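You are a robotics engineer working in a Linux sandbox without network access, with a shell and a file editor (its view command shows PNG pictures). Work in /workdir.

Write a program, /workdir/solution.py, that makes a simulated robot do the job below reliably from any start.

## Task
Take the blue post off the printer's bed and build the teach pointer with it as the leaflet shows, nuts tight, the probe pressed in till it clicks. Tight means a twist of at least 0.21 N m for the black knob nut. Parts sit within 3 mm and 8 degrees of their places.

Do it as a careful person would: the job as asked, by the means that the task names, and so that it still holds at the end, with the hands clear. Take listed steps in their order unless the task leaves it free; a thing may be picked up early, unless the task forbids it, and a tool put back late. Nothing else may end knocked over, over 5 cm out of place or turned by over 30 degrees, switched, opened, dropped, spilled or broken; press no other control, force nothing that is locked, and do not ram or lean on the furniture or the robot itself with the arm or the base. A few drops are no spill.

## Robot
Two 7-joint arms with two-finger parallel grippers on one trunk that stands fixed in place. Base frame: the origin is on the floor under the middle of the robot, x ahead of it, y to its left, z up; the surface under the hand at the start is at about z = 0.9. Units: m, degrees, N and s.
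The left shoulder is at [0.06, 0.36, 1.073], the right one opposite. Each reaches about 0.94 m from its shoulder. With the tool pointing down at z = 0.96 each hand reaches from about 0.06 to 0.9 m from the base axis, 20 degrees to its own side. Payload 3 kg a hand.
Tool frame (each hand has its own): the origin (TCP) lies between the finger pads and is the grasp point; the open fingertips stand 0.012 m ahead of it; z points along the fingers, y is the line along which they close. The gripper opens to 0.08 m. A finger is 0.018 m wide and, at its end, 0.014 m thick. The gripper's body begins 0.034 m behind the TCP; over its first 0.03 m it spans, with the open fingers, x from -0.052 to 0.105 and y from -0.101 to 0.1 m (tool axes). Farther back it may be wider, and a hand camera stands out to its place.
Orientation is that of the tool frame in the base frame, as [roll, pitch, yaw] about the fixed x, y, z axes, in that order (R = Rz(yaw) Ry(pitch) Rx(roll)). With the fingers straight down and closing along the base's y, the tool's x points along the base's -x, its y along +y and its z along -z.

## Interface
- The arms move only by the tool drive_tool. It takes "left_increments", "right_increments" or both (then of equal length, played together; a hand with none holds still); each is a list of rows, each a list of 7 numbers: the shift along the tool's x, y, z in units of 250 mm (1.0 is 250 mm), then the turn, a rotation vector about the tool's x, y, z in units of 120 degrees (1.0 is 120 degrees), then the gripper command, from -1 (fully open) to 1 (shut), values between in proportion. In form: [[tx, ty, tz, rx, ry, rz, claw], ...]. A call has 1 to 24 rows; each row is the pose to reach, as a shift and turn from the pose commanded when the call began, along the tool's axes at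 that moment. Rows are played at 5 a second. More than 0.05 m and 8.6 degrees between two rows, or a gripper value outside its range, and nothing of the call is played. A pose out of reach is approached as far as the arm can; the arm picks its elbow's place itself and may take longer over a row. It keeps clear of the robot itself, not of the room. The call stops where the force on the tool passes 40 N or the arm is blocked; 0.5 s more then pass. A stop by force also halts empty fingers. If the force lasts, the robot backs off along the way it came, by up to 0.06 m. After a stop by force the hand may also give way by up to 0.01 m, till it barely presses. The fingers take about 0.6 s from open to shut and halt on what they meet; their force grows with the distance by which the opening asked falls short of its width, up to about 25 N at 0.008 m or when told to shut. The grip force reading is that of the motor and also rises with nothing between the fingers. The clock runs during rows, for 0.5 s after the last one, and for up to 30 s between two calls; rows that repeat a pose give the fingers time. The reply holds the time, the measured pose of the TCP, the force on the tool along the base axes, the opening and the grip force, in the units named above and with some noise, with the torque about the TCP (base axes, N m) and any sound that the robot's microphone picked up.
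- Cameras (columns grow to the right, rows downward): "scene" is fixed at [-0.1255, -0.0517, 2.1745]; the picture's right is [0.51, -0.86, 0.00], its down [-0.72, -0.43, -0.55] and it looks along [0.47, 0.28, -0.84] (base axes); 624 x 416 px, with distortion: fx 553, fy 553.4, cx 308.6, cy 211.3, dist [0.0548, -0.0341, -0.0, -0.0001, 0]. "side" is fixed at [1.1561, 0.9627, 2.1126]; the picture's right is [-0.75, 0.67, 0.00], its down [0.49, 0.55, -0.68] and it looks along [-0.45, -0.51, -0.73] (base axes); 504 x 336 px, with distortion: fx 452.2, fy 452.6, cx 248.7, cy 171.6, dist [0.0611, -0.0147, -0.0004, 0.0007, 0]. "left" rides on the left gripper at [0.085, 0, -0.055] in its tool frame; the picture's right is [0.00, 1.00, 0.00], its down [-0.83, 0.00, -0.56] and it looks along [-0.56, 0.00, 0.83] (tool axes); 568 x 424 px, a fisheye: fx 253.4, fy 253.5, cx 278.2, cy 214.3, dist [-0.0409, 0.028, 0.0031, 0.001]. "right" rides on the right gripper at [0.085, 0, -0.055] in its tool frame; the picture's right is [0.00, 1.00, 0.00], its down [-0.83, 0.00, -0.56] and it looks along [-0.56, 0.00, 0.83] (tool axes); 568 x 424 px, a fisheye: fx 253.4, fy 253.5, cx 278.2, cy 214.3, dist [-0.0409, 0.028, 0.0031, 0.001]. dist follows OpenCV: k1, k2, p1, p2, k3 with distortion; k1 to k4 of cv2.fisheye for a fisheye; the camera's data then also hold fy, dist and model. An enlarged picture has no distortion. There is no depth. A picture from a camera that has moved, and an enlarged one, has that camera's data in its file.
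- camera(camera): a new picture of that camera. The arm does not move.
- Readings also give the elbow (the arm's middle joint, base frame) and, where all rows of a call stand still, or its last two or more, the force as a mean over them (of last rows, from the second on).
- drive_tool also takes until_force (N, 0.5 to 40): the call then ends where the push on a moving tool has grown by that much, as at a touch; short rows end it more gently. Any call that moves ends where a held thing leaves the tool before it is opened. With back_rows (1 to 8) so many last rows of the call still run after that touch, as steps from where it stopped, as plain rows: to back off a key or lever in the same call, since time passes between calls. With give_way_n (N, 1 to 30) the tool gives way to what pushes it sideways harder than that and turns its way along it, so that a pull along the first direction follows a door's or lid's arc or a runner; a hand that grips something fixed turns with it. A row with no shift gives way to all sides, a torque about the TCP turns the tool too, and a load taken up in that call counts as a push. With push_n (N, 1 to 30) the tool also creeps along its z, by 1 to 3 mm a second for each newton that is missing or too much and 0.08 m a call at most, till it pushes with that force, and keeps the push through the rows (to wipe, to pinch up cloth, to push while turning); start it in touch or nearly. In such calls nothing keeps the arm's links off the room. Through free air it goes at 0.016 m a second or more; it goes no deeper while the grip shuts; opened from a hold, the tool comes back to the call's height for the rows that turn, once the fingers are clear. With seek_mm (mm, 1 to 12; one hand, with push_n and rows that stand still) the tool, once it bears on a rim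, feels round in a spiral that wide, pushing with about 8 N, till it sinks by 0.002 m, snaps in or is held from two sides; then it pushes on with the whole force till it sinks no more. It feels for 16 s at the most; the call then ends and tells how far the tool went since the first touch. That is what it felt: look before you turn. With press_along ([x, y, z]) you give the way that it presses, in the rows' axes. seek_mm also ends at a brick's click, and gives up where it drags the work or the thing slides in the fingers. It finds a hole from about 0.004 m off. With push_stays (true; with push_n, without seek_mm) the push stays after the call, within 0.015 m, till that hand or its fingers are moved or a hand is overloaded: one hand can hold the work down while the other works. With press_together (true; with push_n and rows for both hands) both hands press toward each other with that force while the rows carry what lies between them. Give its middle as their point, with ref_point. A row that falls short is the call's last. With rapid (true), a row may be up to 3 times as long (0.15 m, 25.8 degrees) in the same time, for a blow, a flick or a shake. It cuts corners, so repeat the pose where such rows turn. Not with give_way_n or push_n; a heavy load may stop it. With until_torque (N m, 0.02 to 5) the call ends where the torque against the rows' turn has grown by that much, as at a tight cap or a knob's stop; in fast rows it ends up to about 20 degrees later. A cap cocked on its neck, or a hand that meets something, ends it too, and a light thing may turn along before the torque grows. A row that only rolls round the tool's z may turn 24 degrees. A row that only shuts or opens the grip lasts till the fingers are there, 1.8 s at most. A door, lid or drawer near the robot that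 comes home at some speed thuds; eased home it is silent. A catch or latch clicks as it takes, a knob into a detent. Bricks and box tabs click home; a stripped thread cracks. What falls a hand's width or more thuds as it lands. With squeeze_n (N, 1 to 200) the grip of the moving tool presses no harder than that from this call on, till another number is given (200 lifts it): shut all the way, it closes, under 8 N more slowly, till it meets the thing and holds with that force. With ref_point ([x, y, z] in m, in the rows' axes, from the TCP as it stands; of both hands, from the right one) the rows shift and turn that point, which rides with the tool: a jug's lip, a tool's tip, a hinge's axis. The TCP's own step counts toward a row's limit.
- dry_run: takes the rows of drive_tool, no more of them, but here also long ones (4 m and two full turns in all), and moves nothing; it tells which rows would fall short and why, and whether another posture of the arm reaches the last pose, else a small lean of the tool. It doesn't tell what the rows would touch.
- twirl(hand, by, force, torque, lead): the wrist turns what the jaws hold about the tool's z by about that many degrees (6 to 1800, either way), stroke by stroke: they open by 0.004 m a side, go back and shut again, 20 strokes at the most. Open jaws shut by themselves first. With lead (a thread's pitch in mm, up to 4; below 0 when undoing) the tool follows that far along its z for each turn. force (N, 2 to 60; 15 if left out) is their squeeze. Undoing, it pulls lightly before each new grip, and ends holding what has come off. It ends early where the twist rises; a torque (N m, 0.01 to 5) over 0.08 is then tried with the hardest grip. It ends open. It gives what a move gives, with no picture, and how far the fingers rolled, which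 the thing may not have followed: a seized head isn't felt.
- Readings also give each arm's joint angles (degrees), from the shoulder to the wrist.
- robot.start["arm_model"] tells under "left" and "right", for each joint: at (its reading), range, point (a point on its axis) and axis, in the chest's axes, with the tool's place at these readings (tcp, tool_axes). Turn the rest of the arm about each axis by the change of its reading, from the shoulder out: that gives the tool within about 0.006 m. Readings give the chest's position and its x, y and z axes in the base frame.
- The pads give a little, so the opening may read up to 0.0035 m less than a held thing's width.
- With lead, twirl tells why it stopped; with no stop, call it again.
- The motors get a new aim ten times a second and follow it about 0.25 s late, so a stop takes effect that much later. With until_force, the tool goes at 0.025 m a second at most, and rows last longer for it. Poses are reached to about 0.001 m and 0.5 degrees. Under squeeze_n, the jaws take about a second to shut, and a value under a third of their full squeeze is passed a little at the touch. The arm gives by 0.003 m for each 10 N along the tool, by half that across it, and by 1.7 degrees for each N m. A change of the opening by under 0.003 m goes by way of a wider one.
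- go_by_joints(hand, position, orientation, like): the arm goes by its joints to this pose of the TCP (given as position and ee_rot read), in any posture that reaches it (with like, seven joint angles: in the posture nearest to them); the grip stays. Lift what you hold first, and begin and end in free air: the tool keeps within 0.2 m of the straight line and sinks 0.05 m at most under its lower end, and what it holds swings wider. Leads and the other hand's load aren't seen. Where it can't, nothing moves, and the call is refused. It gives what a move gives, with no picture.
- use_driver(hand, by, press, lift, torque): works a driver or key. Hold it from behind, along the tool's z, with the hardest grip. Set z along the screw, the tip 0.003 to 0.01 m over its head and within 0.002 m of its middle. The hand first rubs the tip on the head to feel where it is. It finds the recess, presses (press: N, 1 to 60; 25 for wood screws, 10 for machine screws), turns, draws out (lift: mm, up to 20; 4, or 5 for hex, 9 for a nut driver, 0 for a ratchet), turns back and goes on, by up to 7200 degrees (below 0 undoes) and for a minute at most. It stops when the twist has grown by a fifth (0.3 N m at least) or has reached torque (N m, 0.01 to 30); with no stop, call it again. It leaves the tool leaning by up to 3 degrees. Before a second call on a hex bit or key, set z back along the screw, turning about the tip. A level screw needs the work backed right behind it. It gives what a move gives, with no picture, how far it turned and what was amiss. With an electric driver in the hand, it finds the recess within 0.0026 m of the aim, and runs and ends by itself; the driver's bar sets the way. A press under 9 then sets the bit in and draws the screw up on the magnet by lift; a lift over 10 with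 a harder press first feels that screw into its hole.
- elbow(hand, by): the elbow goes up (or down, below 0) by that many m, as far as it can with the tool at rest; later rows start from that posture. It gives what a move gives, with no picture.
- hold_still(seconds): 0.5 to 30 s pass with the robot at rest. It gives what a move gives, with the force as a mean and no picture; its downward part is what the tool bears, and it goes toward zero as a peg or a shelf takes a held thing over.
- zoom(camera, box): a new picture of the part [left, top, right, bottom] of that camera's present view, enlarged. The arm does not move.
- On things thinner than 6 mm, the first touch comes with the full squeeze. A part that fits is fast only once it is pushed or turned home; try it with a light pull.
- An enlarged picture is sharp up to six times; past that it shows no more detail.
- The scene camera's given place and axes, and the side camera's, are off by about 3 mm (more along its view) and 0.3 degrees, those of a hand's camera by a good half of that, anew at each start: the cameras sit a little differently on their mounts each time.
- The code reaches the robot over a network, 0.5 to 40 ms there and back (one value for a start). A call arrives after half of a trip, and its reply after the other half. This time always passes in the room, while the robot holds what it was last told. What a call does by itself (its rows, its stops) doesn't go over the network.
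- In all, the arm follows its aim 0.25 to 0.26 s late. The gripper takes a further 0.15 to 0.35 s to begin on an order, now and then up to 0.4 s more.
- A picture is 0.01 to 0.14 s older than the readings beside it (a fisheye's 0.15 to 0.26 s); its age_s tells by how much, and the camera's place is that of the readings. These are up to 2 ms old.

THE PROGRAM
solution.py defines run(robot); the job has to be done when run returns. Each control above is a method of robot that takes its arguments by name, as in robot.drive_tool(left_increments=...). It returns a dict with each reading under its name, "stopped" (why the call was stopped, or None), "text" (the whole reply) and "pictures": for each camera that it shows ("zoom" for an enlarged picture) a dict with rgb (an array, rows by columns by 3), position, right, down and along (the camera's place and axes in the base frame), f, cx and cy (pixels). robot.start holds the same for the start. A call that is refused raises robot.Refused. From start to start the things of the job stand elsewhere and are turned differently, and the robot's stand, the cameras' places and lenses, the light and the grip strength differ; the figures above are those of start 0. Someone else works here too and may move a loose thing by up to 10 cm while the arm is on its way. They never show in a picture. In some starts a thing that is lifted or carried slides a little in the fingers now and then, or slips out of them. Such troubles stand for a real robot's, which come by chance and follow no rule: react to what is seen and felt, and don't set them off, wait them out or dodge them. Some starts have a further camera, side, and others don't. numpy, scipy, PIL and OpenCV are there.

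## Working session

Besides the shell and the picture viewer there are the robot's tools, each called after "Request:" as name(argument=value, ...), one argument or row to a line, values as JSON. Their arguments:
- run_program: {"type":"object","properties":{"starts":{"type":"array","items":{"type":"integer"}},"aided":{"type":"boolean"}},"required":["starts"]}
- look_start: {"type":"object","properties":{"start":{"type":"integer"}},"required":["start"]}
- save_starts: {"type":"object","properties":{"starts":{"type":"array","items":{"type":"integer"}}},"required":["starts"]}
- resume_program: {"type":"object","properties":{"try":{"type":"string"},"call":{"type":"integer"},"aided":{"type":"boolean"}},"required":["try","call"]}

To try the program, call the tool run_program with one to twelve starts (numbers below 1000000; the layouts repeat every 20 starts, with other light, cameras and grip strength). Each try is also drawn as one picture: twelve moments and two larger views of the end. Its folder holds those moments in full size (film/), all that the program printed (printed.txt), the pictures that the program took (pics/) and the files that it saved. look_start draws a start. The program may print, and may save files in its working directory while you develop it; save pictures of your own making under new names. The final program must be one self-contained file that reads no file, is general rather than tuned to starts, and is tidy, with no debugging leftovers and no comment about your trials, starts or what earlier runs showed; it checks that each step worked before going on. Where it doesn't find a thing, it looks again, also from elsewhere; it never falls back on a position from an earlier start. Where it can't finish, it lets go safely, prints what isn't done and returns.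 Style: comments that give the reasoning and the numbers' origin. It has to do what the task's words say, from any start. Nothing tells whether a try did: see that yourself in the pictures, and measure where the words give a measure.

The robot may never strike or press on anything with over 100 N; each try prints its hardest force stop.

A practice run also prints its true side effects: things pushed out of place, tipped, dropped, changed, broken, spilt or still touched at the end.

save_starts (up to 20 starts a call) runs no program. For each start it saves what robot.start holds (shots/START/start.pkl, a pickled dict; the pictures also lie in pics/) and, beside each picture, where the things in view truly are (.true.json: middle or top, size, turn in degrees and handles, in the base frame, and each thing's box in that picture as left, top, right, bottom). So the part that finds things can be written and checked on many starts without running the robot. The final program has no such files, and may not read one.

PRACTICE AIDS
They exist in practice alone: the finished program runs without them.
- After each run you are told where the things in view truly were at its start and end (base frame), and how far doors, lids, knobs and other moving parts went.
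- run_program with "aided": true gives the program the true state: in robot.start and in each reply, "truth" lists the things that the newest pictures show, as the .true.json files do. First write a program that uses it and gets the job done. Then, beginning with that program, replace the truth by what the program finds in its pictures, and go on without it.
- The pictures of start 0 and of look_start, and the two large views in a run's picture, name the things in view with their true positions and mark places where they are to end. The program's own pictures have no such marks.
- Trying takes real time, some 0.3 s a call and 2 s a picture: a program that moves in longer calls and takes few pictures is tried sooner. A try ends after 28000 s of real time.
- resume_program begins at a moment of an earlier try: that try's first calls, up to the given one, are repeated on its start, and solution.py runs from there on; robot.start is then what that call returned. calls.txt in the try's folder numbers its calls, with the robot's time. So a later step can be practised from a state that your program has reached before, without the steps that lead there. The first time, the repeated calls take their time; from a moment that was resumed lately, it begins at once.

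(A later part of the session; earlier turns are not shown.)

```bash
cd /workdir; ls; ls src dev; cat dev/mk.sh; cat src/10_geom.py
```

```text
dev
old
pics
runs
shots
solution.py
src
start0
dev:
dbg.py
dv.py
exp.py
lib0.py
lib1.py
m2.py
m3.py
m4.py
m_stand.py
mk.sh
mont.py
off.py

src:
10_geom.py
20_parts.py
30_vision.py
35_kin.py
40_arm.py
#!/bin/bash
cd /workdir; cat src/10_geom.py src/20_parts.py src/30_vision.py src/35_kin.py src/40_arm.py dev/dbg.py dev/exp.py > solution.py; python3 -c "exec(open('solution.py').read())"
import itertools
import warnings
from collections import namedtuple

import cv2
import numpy as np
from scipy.spatial import cKDTree
from scipy.spatial.transform import Rotation

MM = 0.001
UP = np.array([0.0, 0.0, 1.0])


class Trouble(Exception):
    """A step did not work out."""


# ---------------------------------------------------------------- frames

def turn(axis, degrees):
    return Rotation.from_euler(axis, degrees, degrees=True).as_matrix()


def from_rotvec(radians):
    return Rotation.from_rotvec(radians).as_matrix()


def unit(v):
    v = np.asarray(v, float)
    return v / np.maximum(np.linalg.norm(v, axis=-1, keepdims=True), 1e-12)


def wrap(degrees, period=360.0):
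    return (degrees + period / 2) % period - period / 2


def heading(v):
    return float(np.degrees(np.arctan2(v[1], v[0])))


def angle_between(a, b):
    return float(np.degrees(np.arccos(np.clip(unit(a) @ unit(b), -1, 1))))


def swing(a, b):
    """The smallest rotation that takes direction a to direction b."""
    return from_rotvec(unit(np.cross(a, b)) * np.radians(angle_between(a, b)))


class Pose:
    """A rigid placement. a * b chains two of them; a(points) carries points out of a's frame."""

    def __init__(self, p=(0, 0, 0), R=np.eye(3)):
        self.p = np.array(p, float)
        self.R = np.array(R, float)

    def __mul__(self, other):
        return Pose(self(other.p), self.R @ other.R)

    def __call__(self, points):
        return np.asarray(points, float) @ self.R.T + self.p

    def inv(self):
        return Pose(-self.R.T @ self.p, self.R.T)

    def shifted(self, by):
        return Pose(self.p + by, self.R)

    def raised(self, by):
        return self.shifted(by * UP)

    def backed(self, by):
        """Drawn back along its own z."""
        return self.shifted(-by * self.axis)

    def spun(self, degrees):
        """Turned about its own z."""
        return Pose(self.p, self.R @ turn('z', degrees))

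    def nudged(self, step):
        """Moved by a small shift and rotation vector along its own axes."""
        return self * Pose(step[:3], from_rotvec(step[3:]))

    def step_to(self, other):
        rel = self.inv() * other
        return np.r_[rel.p, Rotation.from_matrix(rel.R).as_rotvec()]

    @property
    def axis(self):
        return self.R[:, 2]

    @property
    def yaw(self):
        return heading(swing(self.axis, UP) @ self.R[:, 0])

    @property
    def tilt(self):
        return angle_between(self.axis, UP)


def upright(p, yaw=0.0):
    return Pose(p, turn('z', yaw))


# ---------------------------------------------------------------- solids
# A solid gives its edges, to be matched with pictures, and its skin, to keep the hands off it.

EDGE_SPACING, SKIN_SPACING = 1.5 * MM, 3 * MM


def ring(radius, count, at=(0, 0), phase=0.0):
    a = np.radians(phase) + np.arange(count) * 2 * np.pi / count
    return np.c_[at[0] + radius * np.cos(a), at[1] + radius * np.sin(a)]


def at_height(flat, z):
    return np.c_[flat, np.broadcast_to(z, len(flat))]


def lattice(*lines):
    return np.stack(np.meshgrid(*lines, indexing='ij'), -1).reshape(-1, len(lines))


def spaced(first, last, spacing):
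    return np.linspace(first, last, int(abs(last - first) / spacing) + 2)


def block_skin(block, spacing):
    """Points all over the faces of a block given by its low and high corner."""
    lines = [spaced(low, high, spacing) for low, high in zip(*block)]
    return np.vstack([lattice(*lines[:k], lines[k][[0, -1]], *lines[k + 1:]) for k in range(3)])


def along_segments(starts, ends, spacing):
    """Points and directions spread over straight edges, off their very ends."""
    points, directions = [np.zeros((0, 3))], [np.zeros((0, 3))]
    for a, b in zip(starts, ends):
        count = max(1, int(np.linalg.norm(b - a) / spacing))
        points.append(a + np.outer((np.arange(count) + 0.5) / count, b - a))
        directions.append(np.tile(unit(b - a), (count, 1)))
    return np.vstack(points), np.vstack(directions)


class Lines:
    """Mere lines through the given corners (mm). They can be seen, but hide nothing."""
    raster = None

    def __init__(self, *paths, spacing=EDGE_SPACING):
        paths = [np.array(path, float) * MM for path in paths]
        self.lines = along_segments(np.vstack([p[:-1] for p in paths]), np.vstack([p[1:] for p in paths]), spacing)
        self.skin = self.lines[0]

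    def edges(self, eye):
        return self.lines


class Body:
    """A piece made from a flat section, which is kept as a raster to test points against."""
    CELL = 0.2 * MM

    def rasterise(self, outline, holes=()):
        self.corner = outline.min(0) - 4 * self.CELL
        columns, rows = ((outline.max(0) - self.corner) / self.CELL).astype(int) + 5
        raster = np.zeros((rows, columns), np.uint8)
        for polygon, value in [(outline, 1)] + [(hole, 0) for hole in holes]:
            cv2.fillPoly(raster, [np.round((polygon - self.corner) / self.CELL).astype(np.int32)], value)
        # Shaved a little, so that an edge does not hide itself.
        self.raster = cv2.erode(raster, np.ones((5, 5), np.uint8)).astype(bool)

    def in_section(self, u, v):
        rows, columns = self.raster.shape
        i = np.clip(np.round((u - self.corner[0]) / self.CELL), 0, columns - 1).astype(int)
        j = np.clip(np.round((v - self.corner[1]) / self.CELL), 0, rows - 1).astype(int)
        return self.raster[j, i]


class Lathe(Body):
    """A turned body. profile: (radius, height) in mm; a third entry of 0 marks a rim too soft to show."""

    def __init__(self, profile, at=(0, 0)):
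        self.at = np.array([at[0], at[1], 0.0]) * MM
        self.profile = np.array([p[:2] for p in profile], float) * MM
        self.rims = [rz for rz, p in zip(self.profile, profile) if rz[0] > 0.5 * MM and len(p) == 2]
        section = self.profile.copy()
        section[section[:, 0] == 0, 0] = -1 * MM
        self.rasterise(section)
        corners = at_height(self.profile, 0)
        section = np.vstack([corners, along_segments(corners, np.roll(corners, -1, 0), SKIN_SPACING)[0]])
        self.skin = self.at + np.vstack([at_height(ring(r, 4 + 4 * int(1.6 * r / SKIN_SPACING)), z) for r, z, _ in section])

    def inside(self, points):
        q = points - self.at
        return self.in_section(np.hypot(q[..., 0], q[..., 1]), q[..., 2])

    def edges(self, eye):
        points, directions = [], []
        for radius, z in self.rims:
            circle = ring(1.0, int(np.clip(2 * np.pi * radius / EDGE_SPACING, 16, 90)))
            points.append(at_height(circle * radius, z))
            directions.append(at_height(circle[:, ::-1] * [-1, 1], 0))
        # The outline of each cone or cylinder: where its surface normal is square to the line of sight.
        eye = eye - self.at
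        reach, bearing = np.hypot(eye[0], eye[1]), np.arctan2(eye[1], eye[0])
        starts, ends = [], []
        for (r0, z0), (r1, z1) in zip(self.profile[:-1], self.profile[1:]):
            if z1 - z0 < 2 * MM:
                continue
            cosine = (r0 + (r1 - r0) / (z1 - z0) * (eye[2] - z0)) / max(reach, 1e-9)
            if abs(cosine) < 0.98:
                for a in (bearing + np.arccos(cosine), bearing - np.arccos(cosine)):
                    starts.append(np.array([r0 * np.cos(a), r0 * np.sin(a), z0]))
                    ends.append(np.array([r1 * np.cos(a), r1 * np.sin(a), z1]))
        sides = along_segments(starts, ends, EDGE_SPACING)
        return np.vstack(points + [sides[0]]) + self.at, np.vstack(directions + [sides[1]])


class Prism(Body):
    """An outline with holes (mm), drawn up between two heights. Only the named faces' edges are used."""

    def __init__(self, outline, low, high, holes=(), faces=('top', 'bottom')):
        loops = [np.array(loop, float) * MM for loop in [outline, *holes]]
        self.low, self.high = low * MM, high * MM
        self.rasterise(loops[0], loops[1:])
        starts, ends = np.vstack(loops), np.vstack([np.roll(loop, -1, 0) for loop in loops])
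        rim, directions = along_segments(at_height(starts, 0), at_height(ends, 0), EDGE_SPACING)
        heights = [{'top': self.high, 'bottom': self.low}[face] for face in faces]
        self.lines = (np.reshape([rim + z * UP for z in heights], (-1, 3)), np.tile(directions, (len(heights), 1)))
        face = lattice(*[spaced(a, b, SKIN_SPACING) for a, b in zip(starts.min(0), starts.max(0))])
        face = face[self.in_section(*face.T)]
        self.skin = np.vstack([rim[::2] + z * UP for z in spaced(self.low, self.high, SKIN_SPACING)]
                              + [at_height(face, z) for z in (self.low, self.high)])

    def inside(self, points):
        z = points[..., 2]
        return (z > self.low + 0.3 * MM) & (z < self.high - 0.3 * MM) & self.in_section(points[..., 0], points[..., 1])

    def edges(self, eye):
        return self.lines


def bounds(points):
    return np.array([points.min(0), points.max(0)])


class Solid:
    """Pieces joined into one thing. Its frame has z along its axis and the origin under its foot."""

    def __init__(self, *pieces):
        self.pieces = pieces
        self.bodies = [(piece, bounds(piece.skin)) for piece in pieces if piece.raster is not None]
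        self.skin = np.vstack([piece.skin for piece in pieces])
        self.box = bounds(self.skin)
        self.middle, self.corners = self.box.mean(0), lattice(*self.box.T)
        self.radius = np.linalg.norm(self.skin - self.middle, axis=1).max()

    def edges(self, eye):
        found = [piece.edges(eye) for piece in self.pieces]
        return np.vstack([f[0] for f in found]), np.vstack([f[1] for f in found])

    def hides(self, points, eye):
        """Which of the points this solid hides from the eye (all in its own frame)."""
        hidden = np.zeros(len(points), bool)
        for piece, box in self.bodies:
            enter, leave = crossing(box, points, eye)
            i = np.flatnonzero((leave > enter) & ~hidden)
            t = enter[i, None] + (leave - enter)[i, None] * np.linspace(0, 1, 40) ** 1.5
            hidden[i] = piece.inside(points[i, None] + t[..., None] * (eye - points[i, None])).any(1)
        return hidden


def crossing(box, points, eye):
    """Where the way from each point to the eye enters and leaves a box, as fractions of that way."""
    rays = eye - points
    rays[np.abs(rays) < 1e-9] = 1e-9
    t = (box[:, None] - points) / rays
    return np.maximum(t.min(0).max(1), 0), np.minimum(t.max(0).min(1), 1)
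```

```bash
cd /workdir; cat src/20_parts.py; cat src/30_vision.py
```

```text
# ---------------------------------------------------------------- the kit
# Sizes in mm, measured on the parts with the hand cameras. Built up, every part has yaw 0 in the
# stand's frame, whose y runs through the two studs.

STUD_Y = 58.65
FLANGE_TOP, PILLAR_TOP, STUD_TOP = 24.2, 67.6, 84.8
PIN_CIRCLE, PIN_BEARING = 24.9, 181.0
PINS = ring(PIN_CIRCLE, 3, phase=PIN_BEARING)
KEY_AT = (-2.0, 0.55)               # the triangular key is off centre, so the adapter fits one way only
POST_FOOT, POST_NECK = (31.9, 10.7), (15.9, 51.4)


def rectangle(half_x, half_y, at=(0, 0), rounded=0.0):
    corners = [(half_x, half_y), (-half_x, half_y), (-half_x, -half_y), (half_x, -half_y)]
    arcs = [ring(rounded, 20, corner - np.sign(corner) * rounded, 90 * k)[:6 if rounded else 1]
            for k, corner in enumerate(corners)]
    return np.vstack(arcs) + at


def yoke_outline(waist=29.45, end=12.3):
    """The band round the middle eye and the two stud eyes."""
    a = np.arccos((waist - end) / STUD_Y)
    arcs = [(STUD_Y, end, -a, a), (0, waist, a, np.pi - a),
            (-STUD_Y, end, np.pi - a, np.pi + a), (0, waist, np.pi + a, 2 * np.pi - a)]
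    return [(-radius * np.sin(t), y + radius * np.cos(t))
            for y, radius, first, last in arcs for t in np.linspace(first, last, 12)]


def mouth_in_cone(pin):
    """The rim of the counterbore over a pin hole, where it breaks through the post's cone."""
    flat = ring(5.2, 48, pin)[np.r_[:48, 0]]
    return at_height(flat, np.interp(np.hypot(*flat.T), *zip(POST_NECK, POST_FOOT)))


STAND = Solid(
    Prism(rectangle(44.9, 72), 0, 12.5, faces=('top',)),
    Lathe([(0, 12.5), (31.4, 12.5, 0), (31.4, FLANGE_TOP - 0.6, 0), (30.85, FLANGE_TOP), (0, FLANGE_TOP)]),
    Prism(ring(16, 3, KEY_AT, PIN_BEARING), FLANGE_TOP, 31, faces=()),
    *[Lathe([(0, 12.5), (6.95, 12.5, 0), (6.95, PILLAR_TOP), (2.87, PILLAR_TOP, 0), (2.87, STUD_TOP - 1, 0),
             (1.95, STUD_TOP), (0, STUD_TOP)], at=(0, y)) for y in (-STUD_Y, STUD_Y)])
ADAPTER = Solid(
    Prism(ring(30, 120), 0, 11.5, holes=[ring(17, 3, KEY_AT, PIN_BEARING)]),
    *[Lathe([(0, 11.5), (2.8, 11.5, 0), (2.8, 19.9, 0), (1.5, 21.4), (0, 21.4)], at=pin) for pin in PINS])
POST = Solid(Lathe([(0, 0), (31.9, 0), (*POST_FOOT, 0), (*POST_NECK, 0), (15.9, 134.3), (12.4, 137.9), (0, 137.9)]),
             Lines(*[mouth_in_cone(pin) for pin in PINS]))
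YOKE = Solid(Prism(yoke_outline(), 0, 10, holes=[ring(25.35, 100), *[ring(3.4, 14, (0, y)) for y in (-STUD_Y, STUD_Y)]]))
NUT = Solid(Lathe([(3, 0), (8.3, 0), (8.3, 8.3, 0), (13.8, 8.3), (13.8, 18.3, 0), (13.1, 18.9), (4.1, 18.9),
                   (3, 17.9, 0)]))
COLLAR = Solid(Lathe([(21, 0), (27.4, 0), (27.4, 11.8), (23.2, 11.8, 0), (23.2, 50.9, 0), (21.6, 51.9),
                      (17.6, 51.9), (16.6, 50.9, 0), (16.6, 11, 0), (21, 11, 0)]))
CAP = Solid(Lathe([(16.5, 0), (19.8, 0, 0), (20.75, 1), (20.75, 22.5), (20, 23, 0), (20.2, 27, 0), (18, 29),
                   (9.1, 29), (9.1, 38.2, 0), (8.35, 39.2), (5.1, 39.2), (4.3, 38.2), (4.3, 26, 0), (0, 26),
                   (0, 24), (16.5, 24, 0)]))
PROBE = Solid(Lathe([(0, 0), (4, 0), (4, 10.5, 0), (6.55, 10.5), (6.55, 35.6), (0.6, 52.5, 0), (0, 52.5)]))
GUARD = Solid(Lathe([(7, 0), (10.05, 0), (10.05, 44.7), (8.55, 46.2), (0, 46.2), (0, 44), (7, 44, 0)]))

# ---------------------------------------------------------------- the bench
# Each thing in its own frame, x away from the robot, z from the table top. All are looked for anew.

TABLE = 0.9                         # the task gives the height of the surface under the hands
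TRAY_FLOOR, TRAY_RIM, BED_TOP = 4, 14, 89
TRAY_INSIDE = (95.5, 255.5)
TRAY = Solid(Prism(rectangle(100, 260, rounded=14), 0, TRAY_RIM, faces=('top',),
                   holes=[rectangle(*TRAY_INSIDE, rounded=10)]))
YOKE_RESTS = [(45, 115), (45, 205)]
TRAY_FITTINGS = Solid(*[Prism(rectangle(25, 4, at), TRAY_FLOOR, TRAY_RIM) for at in YOKE_RESTS],
                      Lathe([(4.5, TRAY_FLOOR, 0), (11.15, TRAY_FLOOR), (11.15, 11.8), (4.5, 11.8)], at=(40, -205)))

# The leaflet's easel, from the middle of its edge next to the tray: the lines of that end, and a wedge round it.
EASEL = np.array([(96.5, 0, 1), (-96.5, 0, 1), (56, 0, 264)])
LEAFLET = Solid(Lines(EASEL, *[[corner, corner + (0, length, 0)] for corner, length in zip(EASEL, (60, 150, 150))],
                      spacing=4 * MM))
LEAFLET_SKIN = np.vstack([Lines(EASEL[[0, 1, 2, 0]] + (0, y, 0), spacing=5 * MM).skin for y in spaced(0, 420, 12)])

# The printer, from under the middle of its bed: the copper plate, and blocks that the arms keep out of.
BED = Solid(Lines(at_height(rectangle(84, 85)[[0, 1, 2, 3, 0]], BED_TOP), spacing=3 * MM))
PRINTER_BLOCKS = np.array([
    [(-107, -310, 0), (120, -133, 410)], [(-100, 167, 0), (120, 220, 410)],      # its two sides
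    [(-100, -133, 365), (120, 167, 410)], [(-107, -133, 0), (-60, 167, 55)],     # top and base
    [(-122, -105, 0), (105, 105, 92)],                                           # the bed's carrier
    [(-12, -115, 272), (15, 107, 365)], [(15, -115, 250), (120, 107, 365)],      # cable chain and head
    [(20, 95, 0), (120, 167, 365)], [(20, -133, 0), (120, -105, 365)],           # the two lead screws
    [(-125, 250, 0), (0, 615, 260)]]) * MM                                       # the laptop beside it
PRINTER_SKIN = np.vstack([block_skin(block, 12 * MM) for block in PRINTER_BLOCKS])


# ---------------------------------------------------------------- the hand, as boxes in the tool frame

WIDEST = 80 * MM
FINGER_BOXES, BODY_BOXES = 6, 7


def hand_boxes(opening):
    """[low corner, high corner] of the fingers, then body, cable box, camera, its stalk and the wrist."""
    w = opening / 2 / MM
    finger = [[(-9.5, w, -9), (9.5, w + 14.5, 12)], [(-10.5, w + 3, -22), (10.5, w + 22, -9)],
              [(-12, w + 3, -34), (12, w + 28, -22)]]
    mirrored = [[(low[0], -high[1], low[2]), (high[0], -low[1], high[2])] for low, high in finger]
    rest = [[(-21, -102, -100), (21, 102, -34)], [(-52, -22, -92), (-21, 22, -52)],
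            [(70, -20, -88), (106, 20, -48)], [(21, -8, -104), (75, 8, -68)],
            [(-45, -30, -290), (45, 30, -100)], [(-30, -45, -290), (30, 45, -100)], [(10, 10, -150), (66, 66, -115)]]
    return np.array(finger + mirrored + rest, float) * MM


def hand_hides(points, eye, opening):
    """Which points the fingers or the gripper's body hide from the eye (all in the tool frame)."""
    return np.any([np.less(*crossing(box, points, eye)) for box in hand_boxes(opening)[:BODY_BOXES]], 0)


# Where the dark pads meet the light fingers when these are wide open: a mark to calibrate a hand's camera on.
SEAMS = Solid(Lines(*[[(9, side * 49.9, -4), (9, side * 49.9, 8)] for side in (1, -1)],
                    *[[(8, side * 48.4, -5.7), (-8, side * 48.4, -5.7)] for side in (1, -1)], spacing=0.5 * MM))


# ---------------------------------------------------------------- pictures

WEAK_EDGE = 2.0                     # grey levels a pixel; the grain of a smoothed picture stays below it


def to_pixels(picture, points):
    """Pixels of points given along the camera's right, down and viewing axes."""
    flat = points[..., :2]
    if picture.get('model') == 'fisheye':
        theta = np.arctan2(np.linalg.norm(flat, axis=-1), points[..., 2])
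        bent = theta * np.polyval([*picture['dist'][3::-1], 1], theta ** 2)
        flat = unit(flat) * bent[..., None]
    else:
        flat = flat / np.maximum(points[..., 2:], 1e-4)
    return flat * [picture['f'], picture.get('fy', picture['f'])] + [picture['cx'], picture['cy']]


def sample(image, uv):
    """The image's values at any array of pixels."""
    flat = np.asarray(uv, np.float32).reshape(-1, 2)
    padded = np.zeros(((len(flat) // 1024 + 1) * 1024, 2), np.float32)
    padded[:len(flat)] = flat
    values = cv2.remap(image, padded.reshape(-1, 1024, 2), None, cv2.INTER_LINEAR, borderMode=cv2.BORDER_REPLICATE)
    return values.reshape(len(padded), -1)[:len(flat)].reshape(*uv.shape[:-1], image.shape[2])


class View:
    """A hand camera's picture. Its place is the tool's reading times the arm's (calibrated) mount."""

    def __init__(self, picture, arm):
        self.picture, self.arm = picture, arm
        self.tool, self.opening = arm.pose, arm.opening
        self.rgb = np.ascontiguousarray(picture['rgb'])
        self.size = np.array(self.rgb.shape[1::-1])
        # The square root evens out the contrast of dark and bright things.
        self.image = cv2.GaussianBlur(16 * np.sqrt(self.rgb.astype(np.float32)), (0, 0), 1.0)
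        self.blur, self.responses = None, None

    @property
    def eye(self):
        return self.tool(self.arm.mount.p)

    def project(self, points, mount=None):
        return to_pixels(self.picture, (self.tool * (mount or self.arm.mount)).inv()(points))

    def pixels_per_metre(self, point):
        return self.picture['f'] / np.linalg.norm(point - self.eye)

    def shows(self, points, others=()):
        """Which points are in the picture and neither behind the hand nor behind the others (solid, pose)."""
        in_tool = self.tool.inv()(points)
        uv = self.project(points)
        # The fisheye's picture is a disc that ends some 63 degrees off its axis.
        shown = (unit(self.arm.mount.inv()(in_tool))[:, 2] > 0.47) & ((uv > 4) & (uv < self.size - 5)).all(1)
        shown &= ~hand_hides(in_tool, self.arm.mount.p, self.opening)
        for solid, pose in others:
            shown[shown] = ~solid.hides(pose.inv()(points[shown]), pose.inv()(self.eye))
        return shown

    def outline(self, solid, pose, others=()):
        """The solid's visible edge points (own frame), their pixels and their normals in the picture."""
        points, directions = solid.edges(pose.inv()(self.eye))
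        if solid is not SEAMS:
            shown = self.shows(pose(points), [(solid, pose), *others])
            points, directions = points[shown], directions[shown]
        uv = self.project(pose(points))
        along = unit(self.project(pose(points + 0.1 * MM * directions)) - uv)
        return points, uv, along[:, ::-1] * [-1, 1]

    def nearest_edges(self, uv, normals, reach):
        """How far along each normal (pixels, within reach) the likeliest edge lies, and its strength."""
        steps = np.arange(-np.ceil(reach) - 1, np.ceil(reach) + 1.01, 0.5)
        along = normals[:, ::-1] * [-1, 1]
        lines = uv[:, None] + steps[:, None] * normals[:, None]
        profile = sum(sample(self.image, lines + k * along[:, None]) for k in (-2, 0, 2)) / 3
        slope = np.linalg.norm(profile[:, 2:] - profile[:, :-2], axis=2)
        before, here, after, steps = slope[:, :-2], slope[:, 1:-1], slope[:, 2:], steps[2:-2]
        merit = np.where((here > before) & (here >= after), np.sqrt(here) * np.exp(-0.5 * (steps / (0.6 * reach)) ** 2), 0)
        best = np.arange(len(uv)), merit.argmax(1)
        bend = np.minimum(before[best] - 2 * here[best] + after[best], -1e-6)
        offsets = steps[best[1]] + np.clip(0.25 * (before[best] - after[best]) / bend, -0.25, 0.25)
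        return offsets, np.where(merit[best] > 0, here[best], 0)

    def response(self, blur):
        """For 12 edge directions: how clearly such an edge passes each pixel (0 to 1), blurred by that much."""
        blur = max(1, int(round(blur)))
        if self.blur is None or not 0.75 < blur / self.blur < 1.35:
            gx, gy = (cv2.Sobel(self.image, cv2.CV_32F, dx, 1 - dx, scale=0.125) for dx in (1, 0))
            xx, yy, xy = (gx * gx).sum(2), (gy * gy).sum(2), (gx * gy).sum(2)
            strength = np.hypot(xx - yy, 2 * xy)
            strength /= strength + WEAK_EDGE ** 2
            direction = 0.5 * np.arctan2(2 * xy, xx - yy)
            disc = cv2.getStructuringElement(cv2.MORPH_ELLIPSE, (blur | 1, blur | 1))
            self.blur, self.responses = blur, np.array([
                cv2.GaussianBlur(cv2.dilate(strength * np.abs(np.cos(direction - k * np.pi / 12)) ** 16, disc), (0, 0), blur / 2)
                for k in range(12)], np.float32)
            self.responses[:, [0, -1]] = self.responses[:, :, [0, -1]] = 0
        return self.responses


# ---------------------------------------------------------------- fitting a solid to pictures

def spread(x=0.0, y=0.0, z=0.0, tip=0.0, yaw=0.0):
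    """How unsure a pose is along its own axes (mm) and about them (degrees)."""
    return np.r_[np.array([x, y, z]) * MM, np.radians([tip, tip, yaw])]


def sweep(views, solid, starts, reach, step, others=(), axes=np.eye(3)[:2]):
    """Slide each start pose along the axes, within reach, to where most edges show. Gives (score, pose), best first."""
    line = np.arange(-round(reach / step), round(reach / step) + 1) * step
    shifts = lattice(*[line] * len(axes)) @ axes
    results = []
    for start in starts:
        total, count = np.zeros(len(shifts)), 0
        for view in views:
            points, _, normals = view.outline(solid, start, others)
            every = len(points) // 160 + 1
            uv = np.clip(np.round(view.project(start(points[::every]) + shifts[:, None])), 0, view.size - 1).astype(int)
            bins = np.round(np.arctan2(normals[::every, 1], normals[::every, 0]) * 12 / np.pi).astype(int) % 12
            response = view.response(step * view.pixels_per_metre(start.p))
            total += every * response[bins, uv[..., 1], uv[..., 0]].sum(1)
            count += len(points)
        results.append((total.max() / max(count, 40), start.shifted(shifts[total.argmax()])))
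    return sorted(results, key=lambda result: -result[0])


def fit(views, solid, pose, unsure, reach=2 * MM, others=(), mount_unsure=spread()):
    """Pull the solid's edges onto those in the pictures. Gives the share of edges that match, and the pose.

    With mount_unsure, the mount of the camera that took the pictures is corrected along with the pose.
    """
    arm, first, first_mount = views[0].arm, pose, views[0].arm.mount
    unsure = np.r_[unsure, mount_unsure]
    free = np.flatnonzero(unsure)
    nudges = np.eye(12)[free] * 1e-6
    for reach in np.r_[np.geomspace(reach, 0.5 * MM, 6), 0.4 * MM, 0.4 * MM]:
        slopes, gaps, trust, matched = [], [], [], []
        for view in views:
            points, uv, normals = view.outline(solid, pose, others)
            if len(points) < 8:
                continue
            scale = view.pixels_per_metre(pose(solid.middle))
            offsets, strength = view.nearest_edges(uv, normals, max(2.0, reach * scale))
            moved = np.array([view.project(pose.nudged(n[:6])(points), view.arm.mount.nudged(n[6:])) for n in nudges])
            slopes.append(((moved - uv) * normals).sum(2).T / 1e-6 / scale)
            gaps.append(offsets / scale)
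            trust.append(np.where(strength > WEAK_EDGE / 2, strength / (strength + WEAK_EDGE), 0))
            matched.append((strength > WEAK_EDGE / 2) & (np.abs(offsets) < max(1.0, 0.3 * MM * scale)))
        if not gaps:
            return 0.0, pose
        slopes, gaps, trust = np.vstack(slopes), np.concatenate(gaps), np.concatenate(trust)
        gone = np.r_[first.step_to(pose), first_mount.step_to(arm.mount)][free]
        step = np.zeros(12)
        for _ in range(8):
            # Neighbouring edge points err together, so each counts as no better than 1 mm.
            weighted = slopes.T * trust / (1 + ((gaps - slopes @ step[free]) / (reach / 3)) ** 2) / MM ** 2
            step[free] = np.linalg.solve(weighted @ slopes + np.diag(unsure[free] ** -2.0),
                                         weighted @ gaps - gone / unsure[free] ** 2)
        pose, arm.mount = pose.nudged(step[:6]), arm.mount.nudged(step[6:])
    return float(np.concatenate(matched).mean()), pose


def best_fit(views, solid, starts, reach, step, unsure, others=(), tries=2, **options):
    """Sweep, then fit the most promising starts. Gives the best (share, pose)."""
    swept = sweep(views, solid, starts, reach, step, others, **options)[:tries]
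    return max((fit(views, solid, pose, unsure, 1.2 * step, others) for _, pose in swept), key=lambda found: found[0])
```

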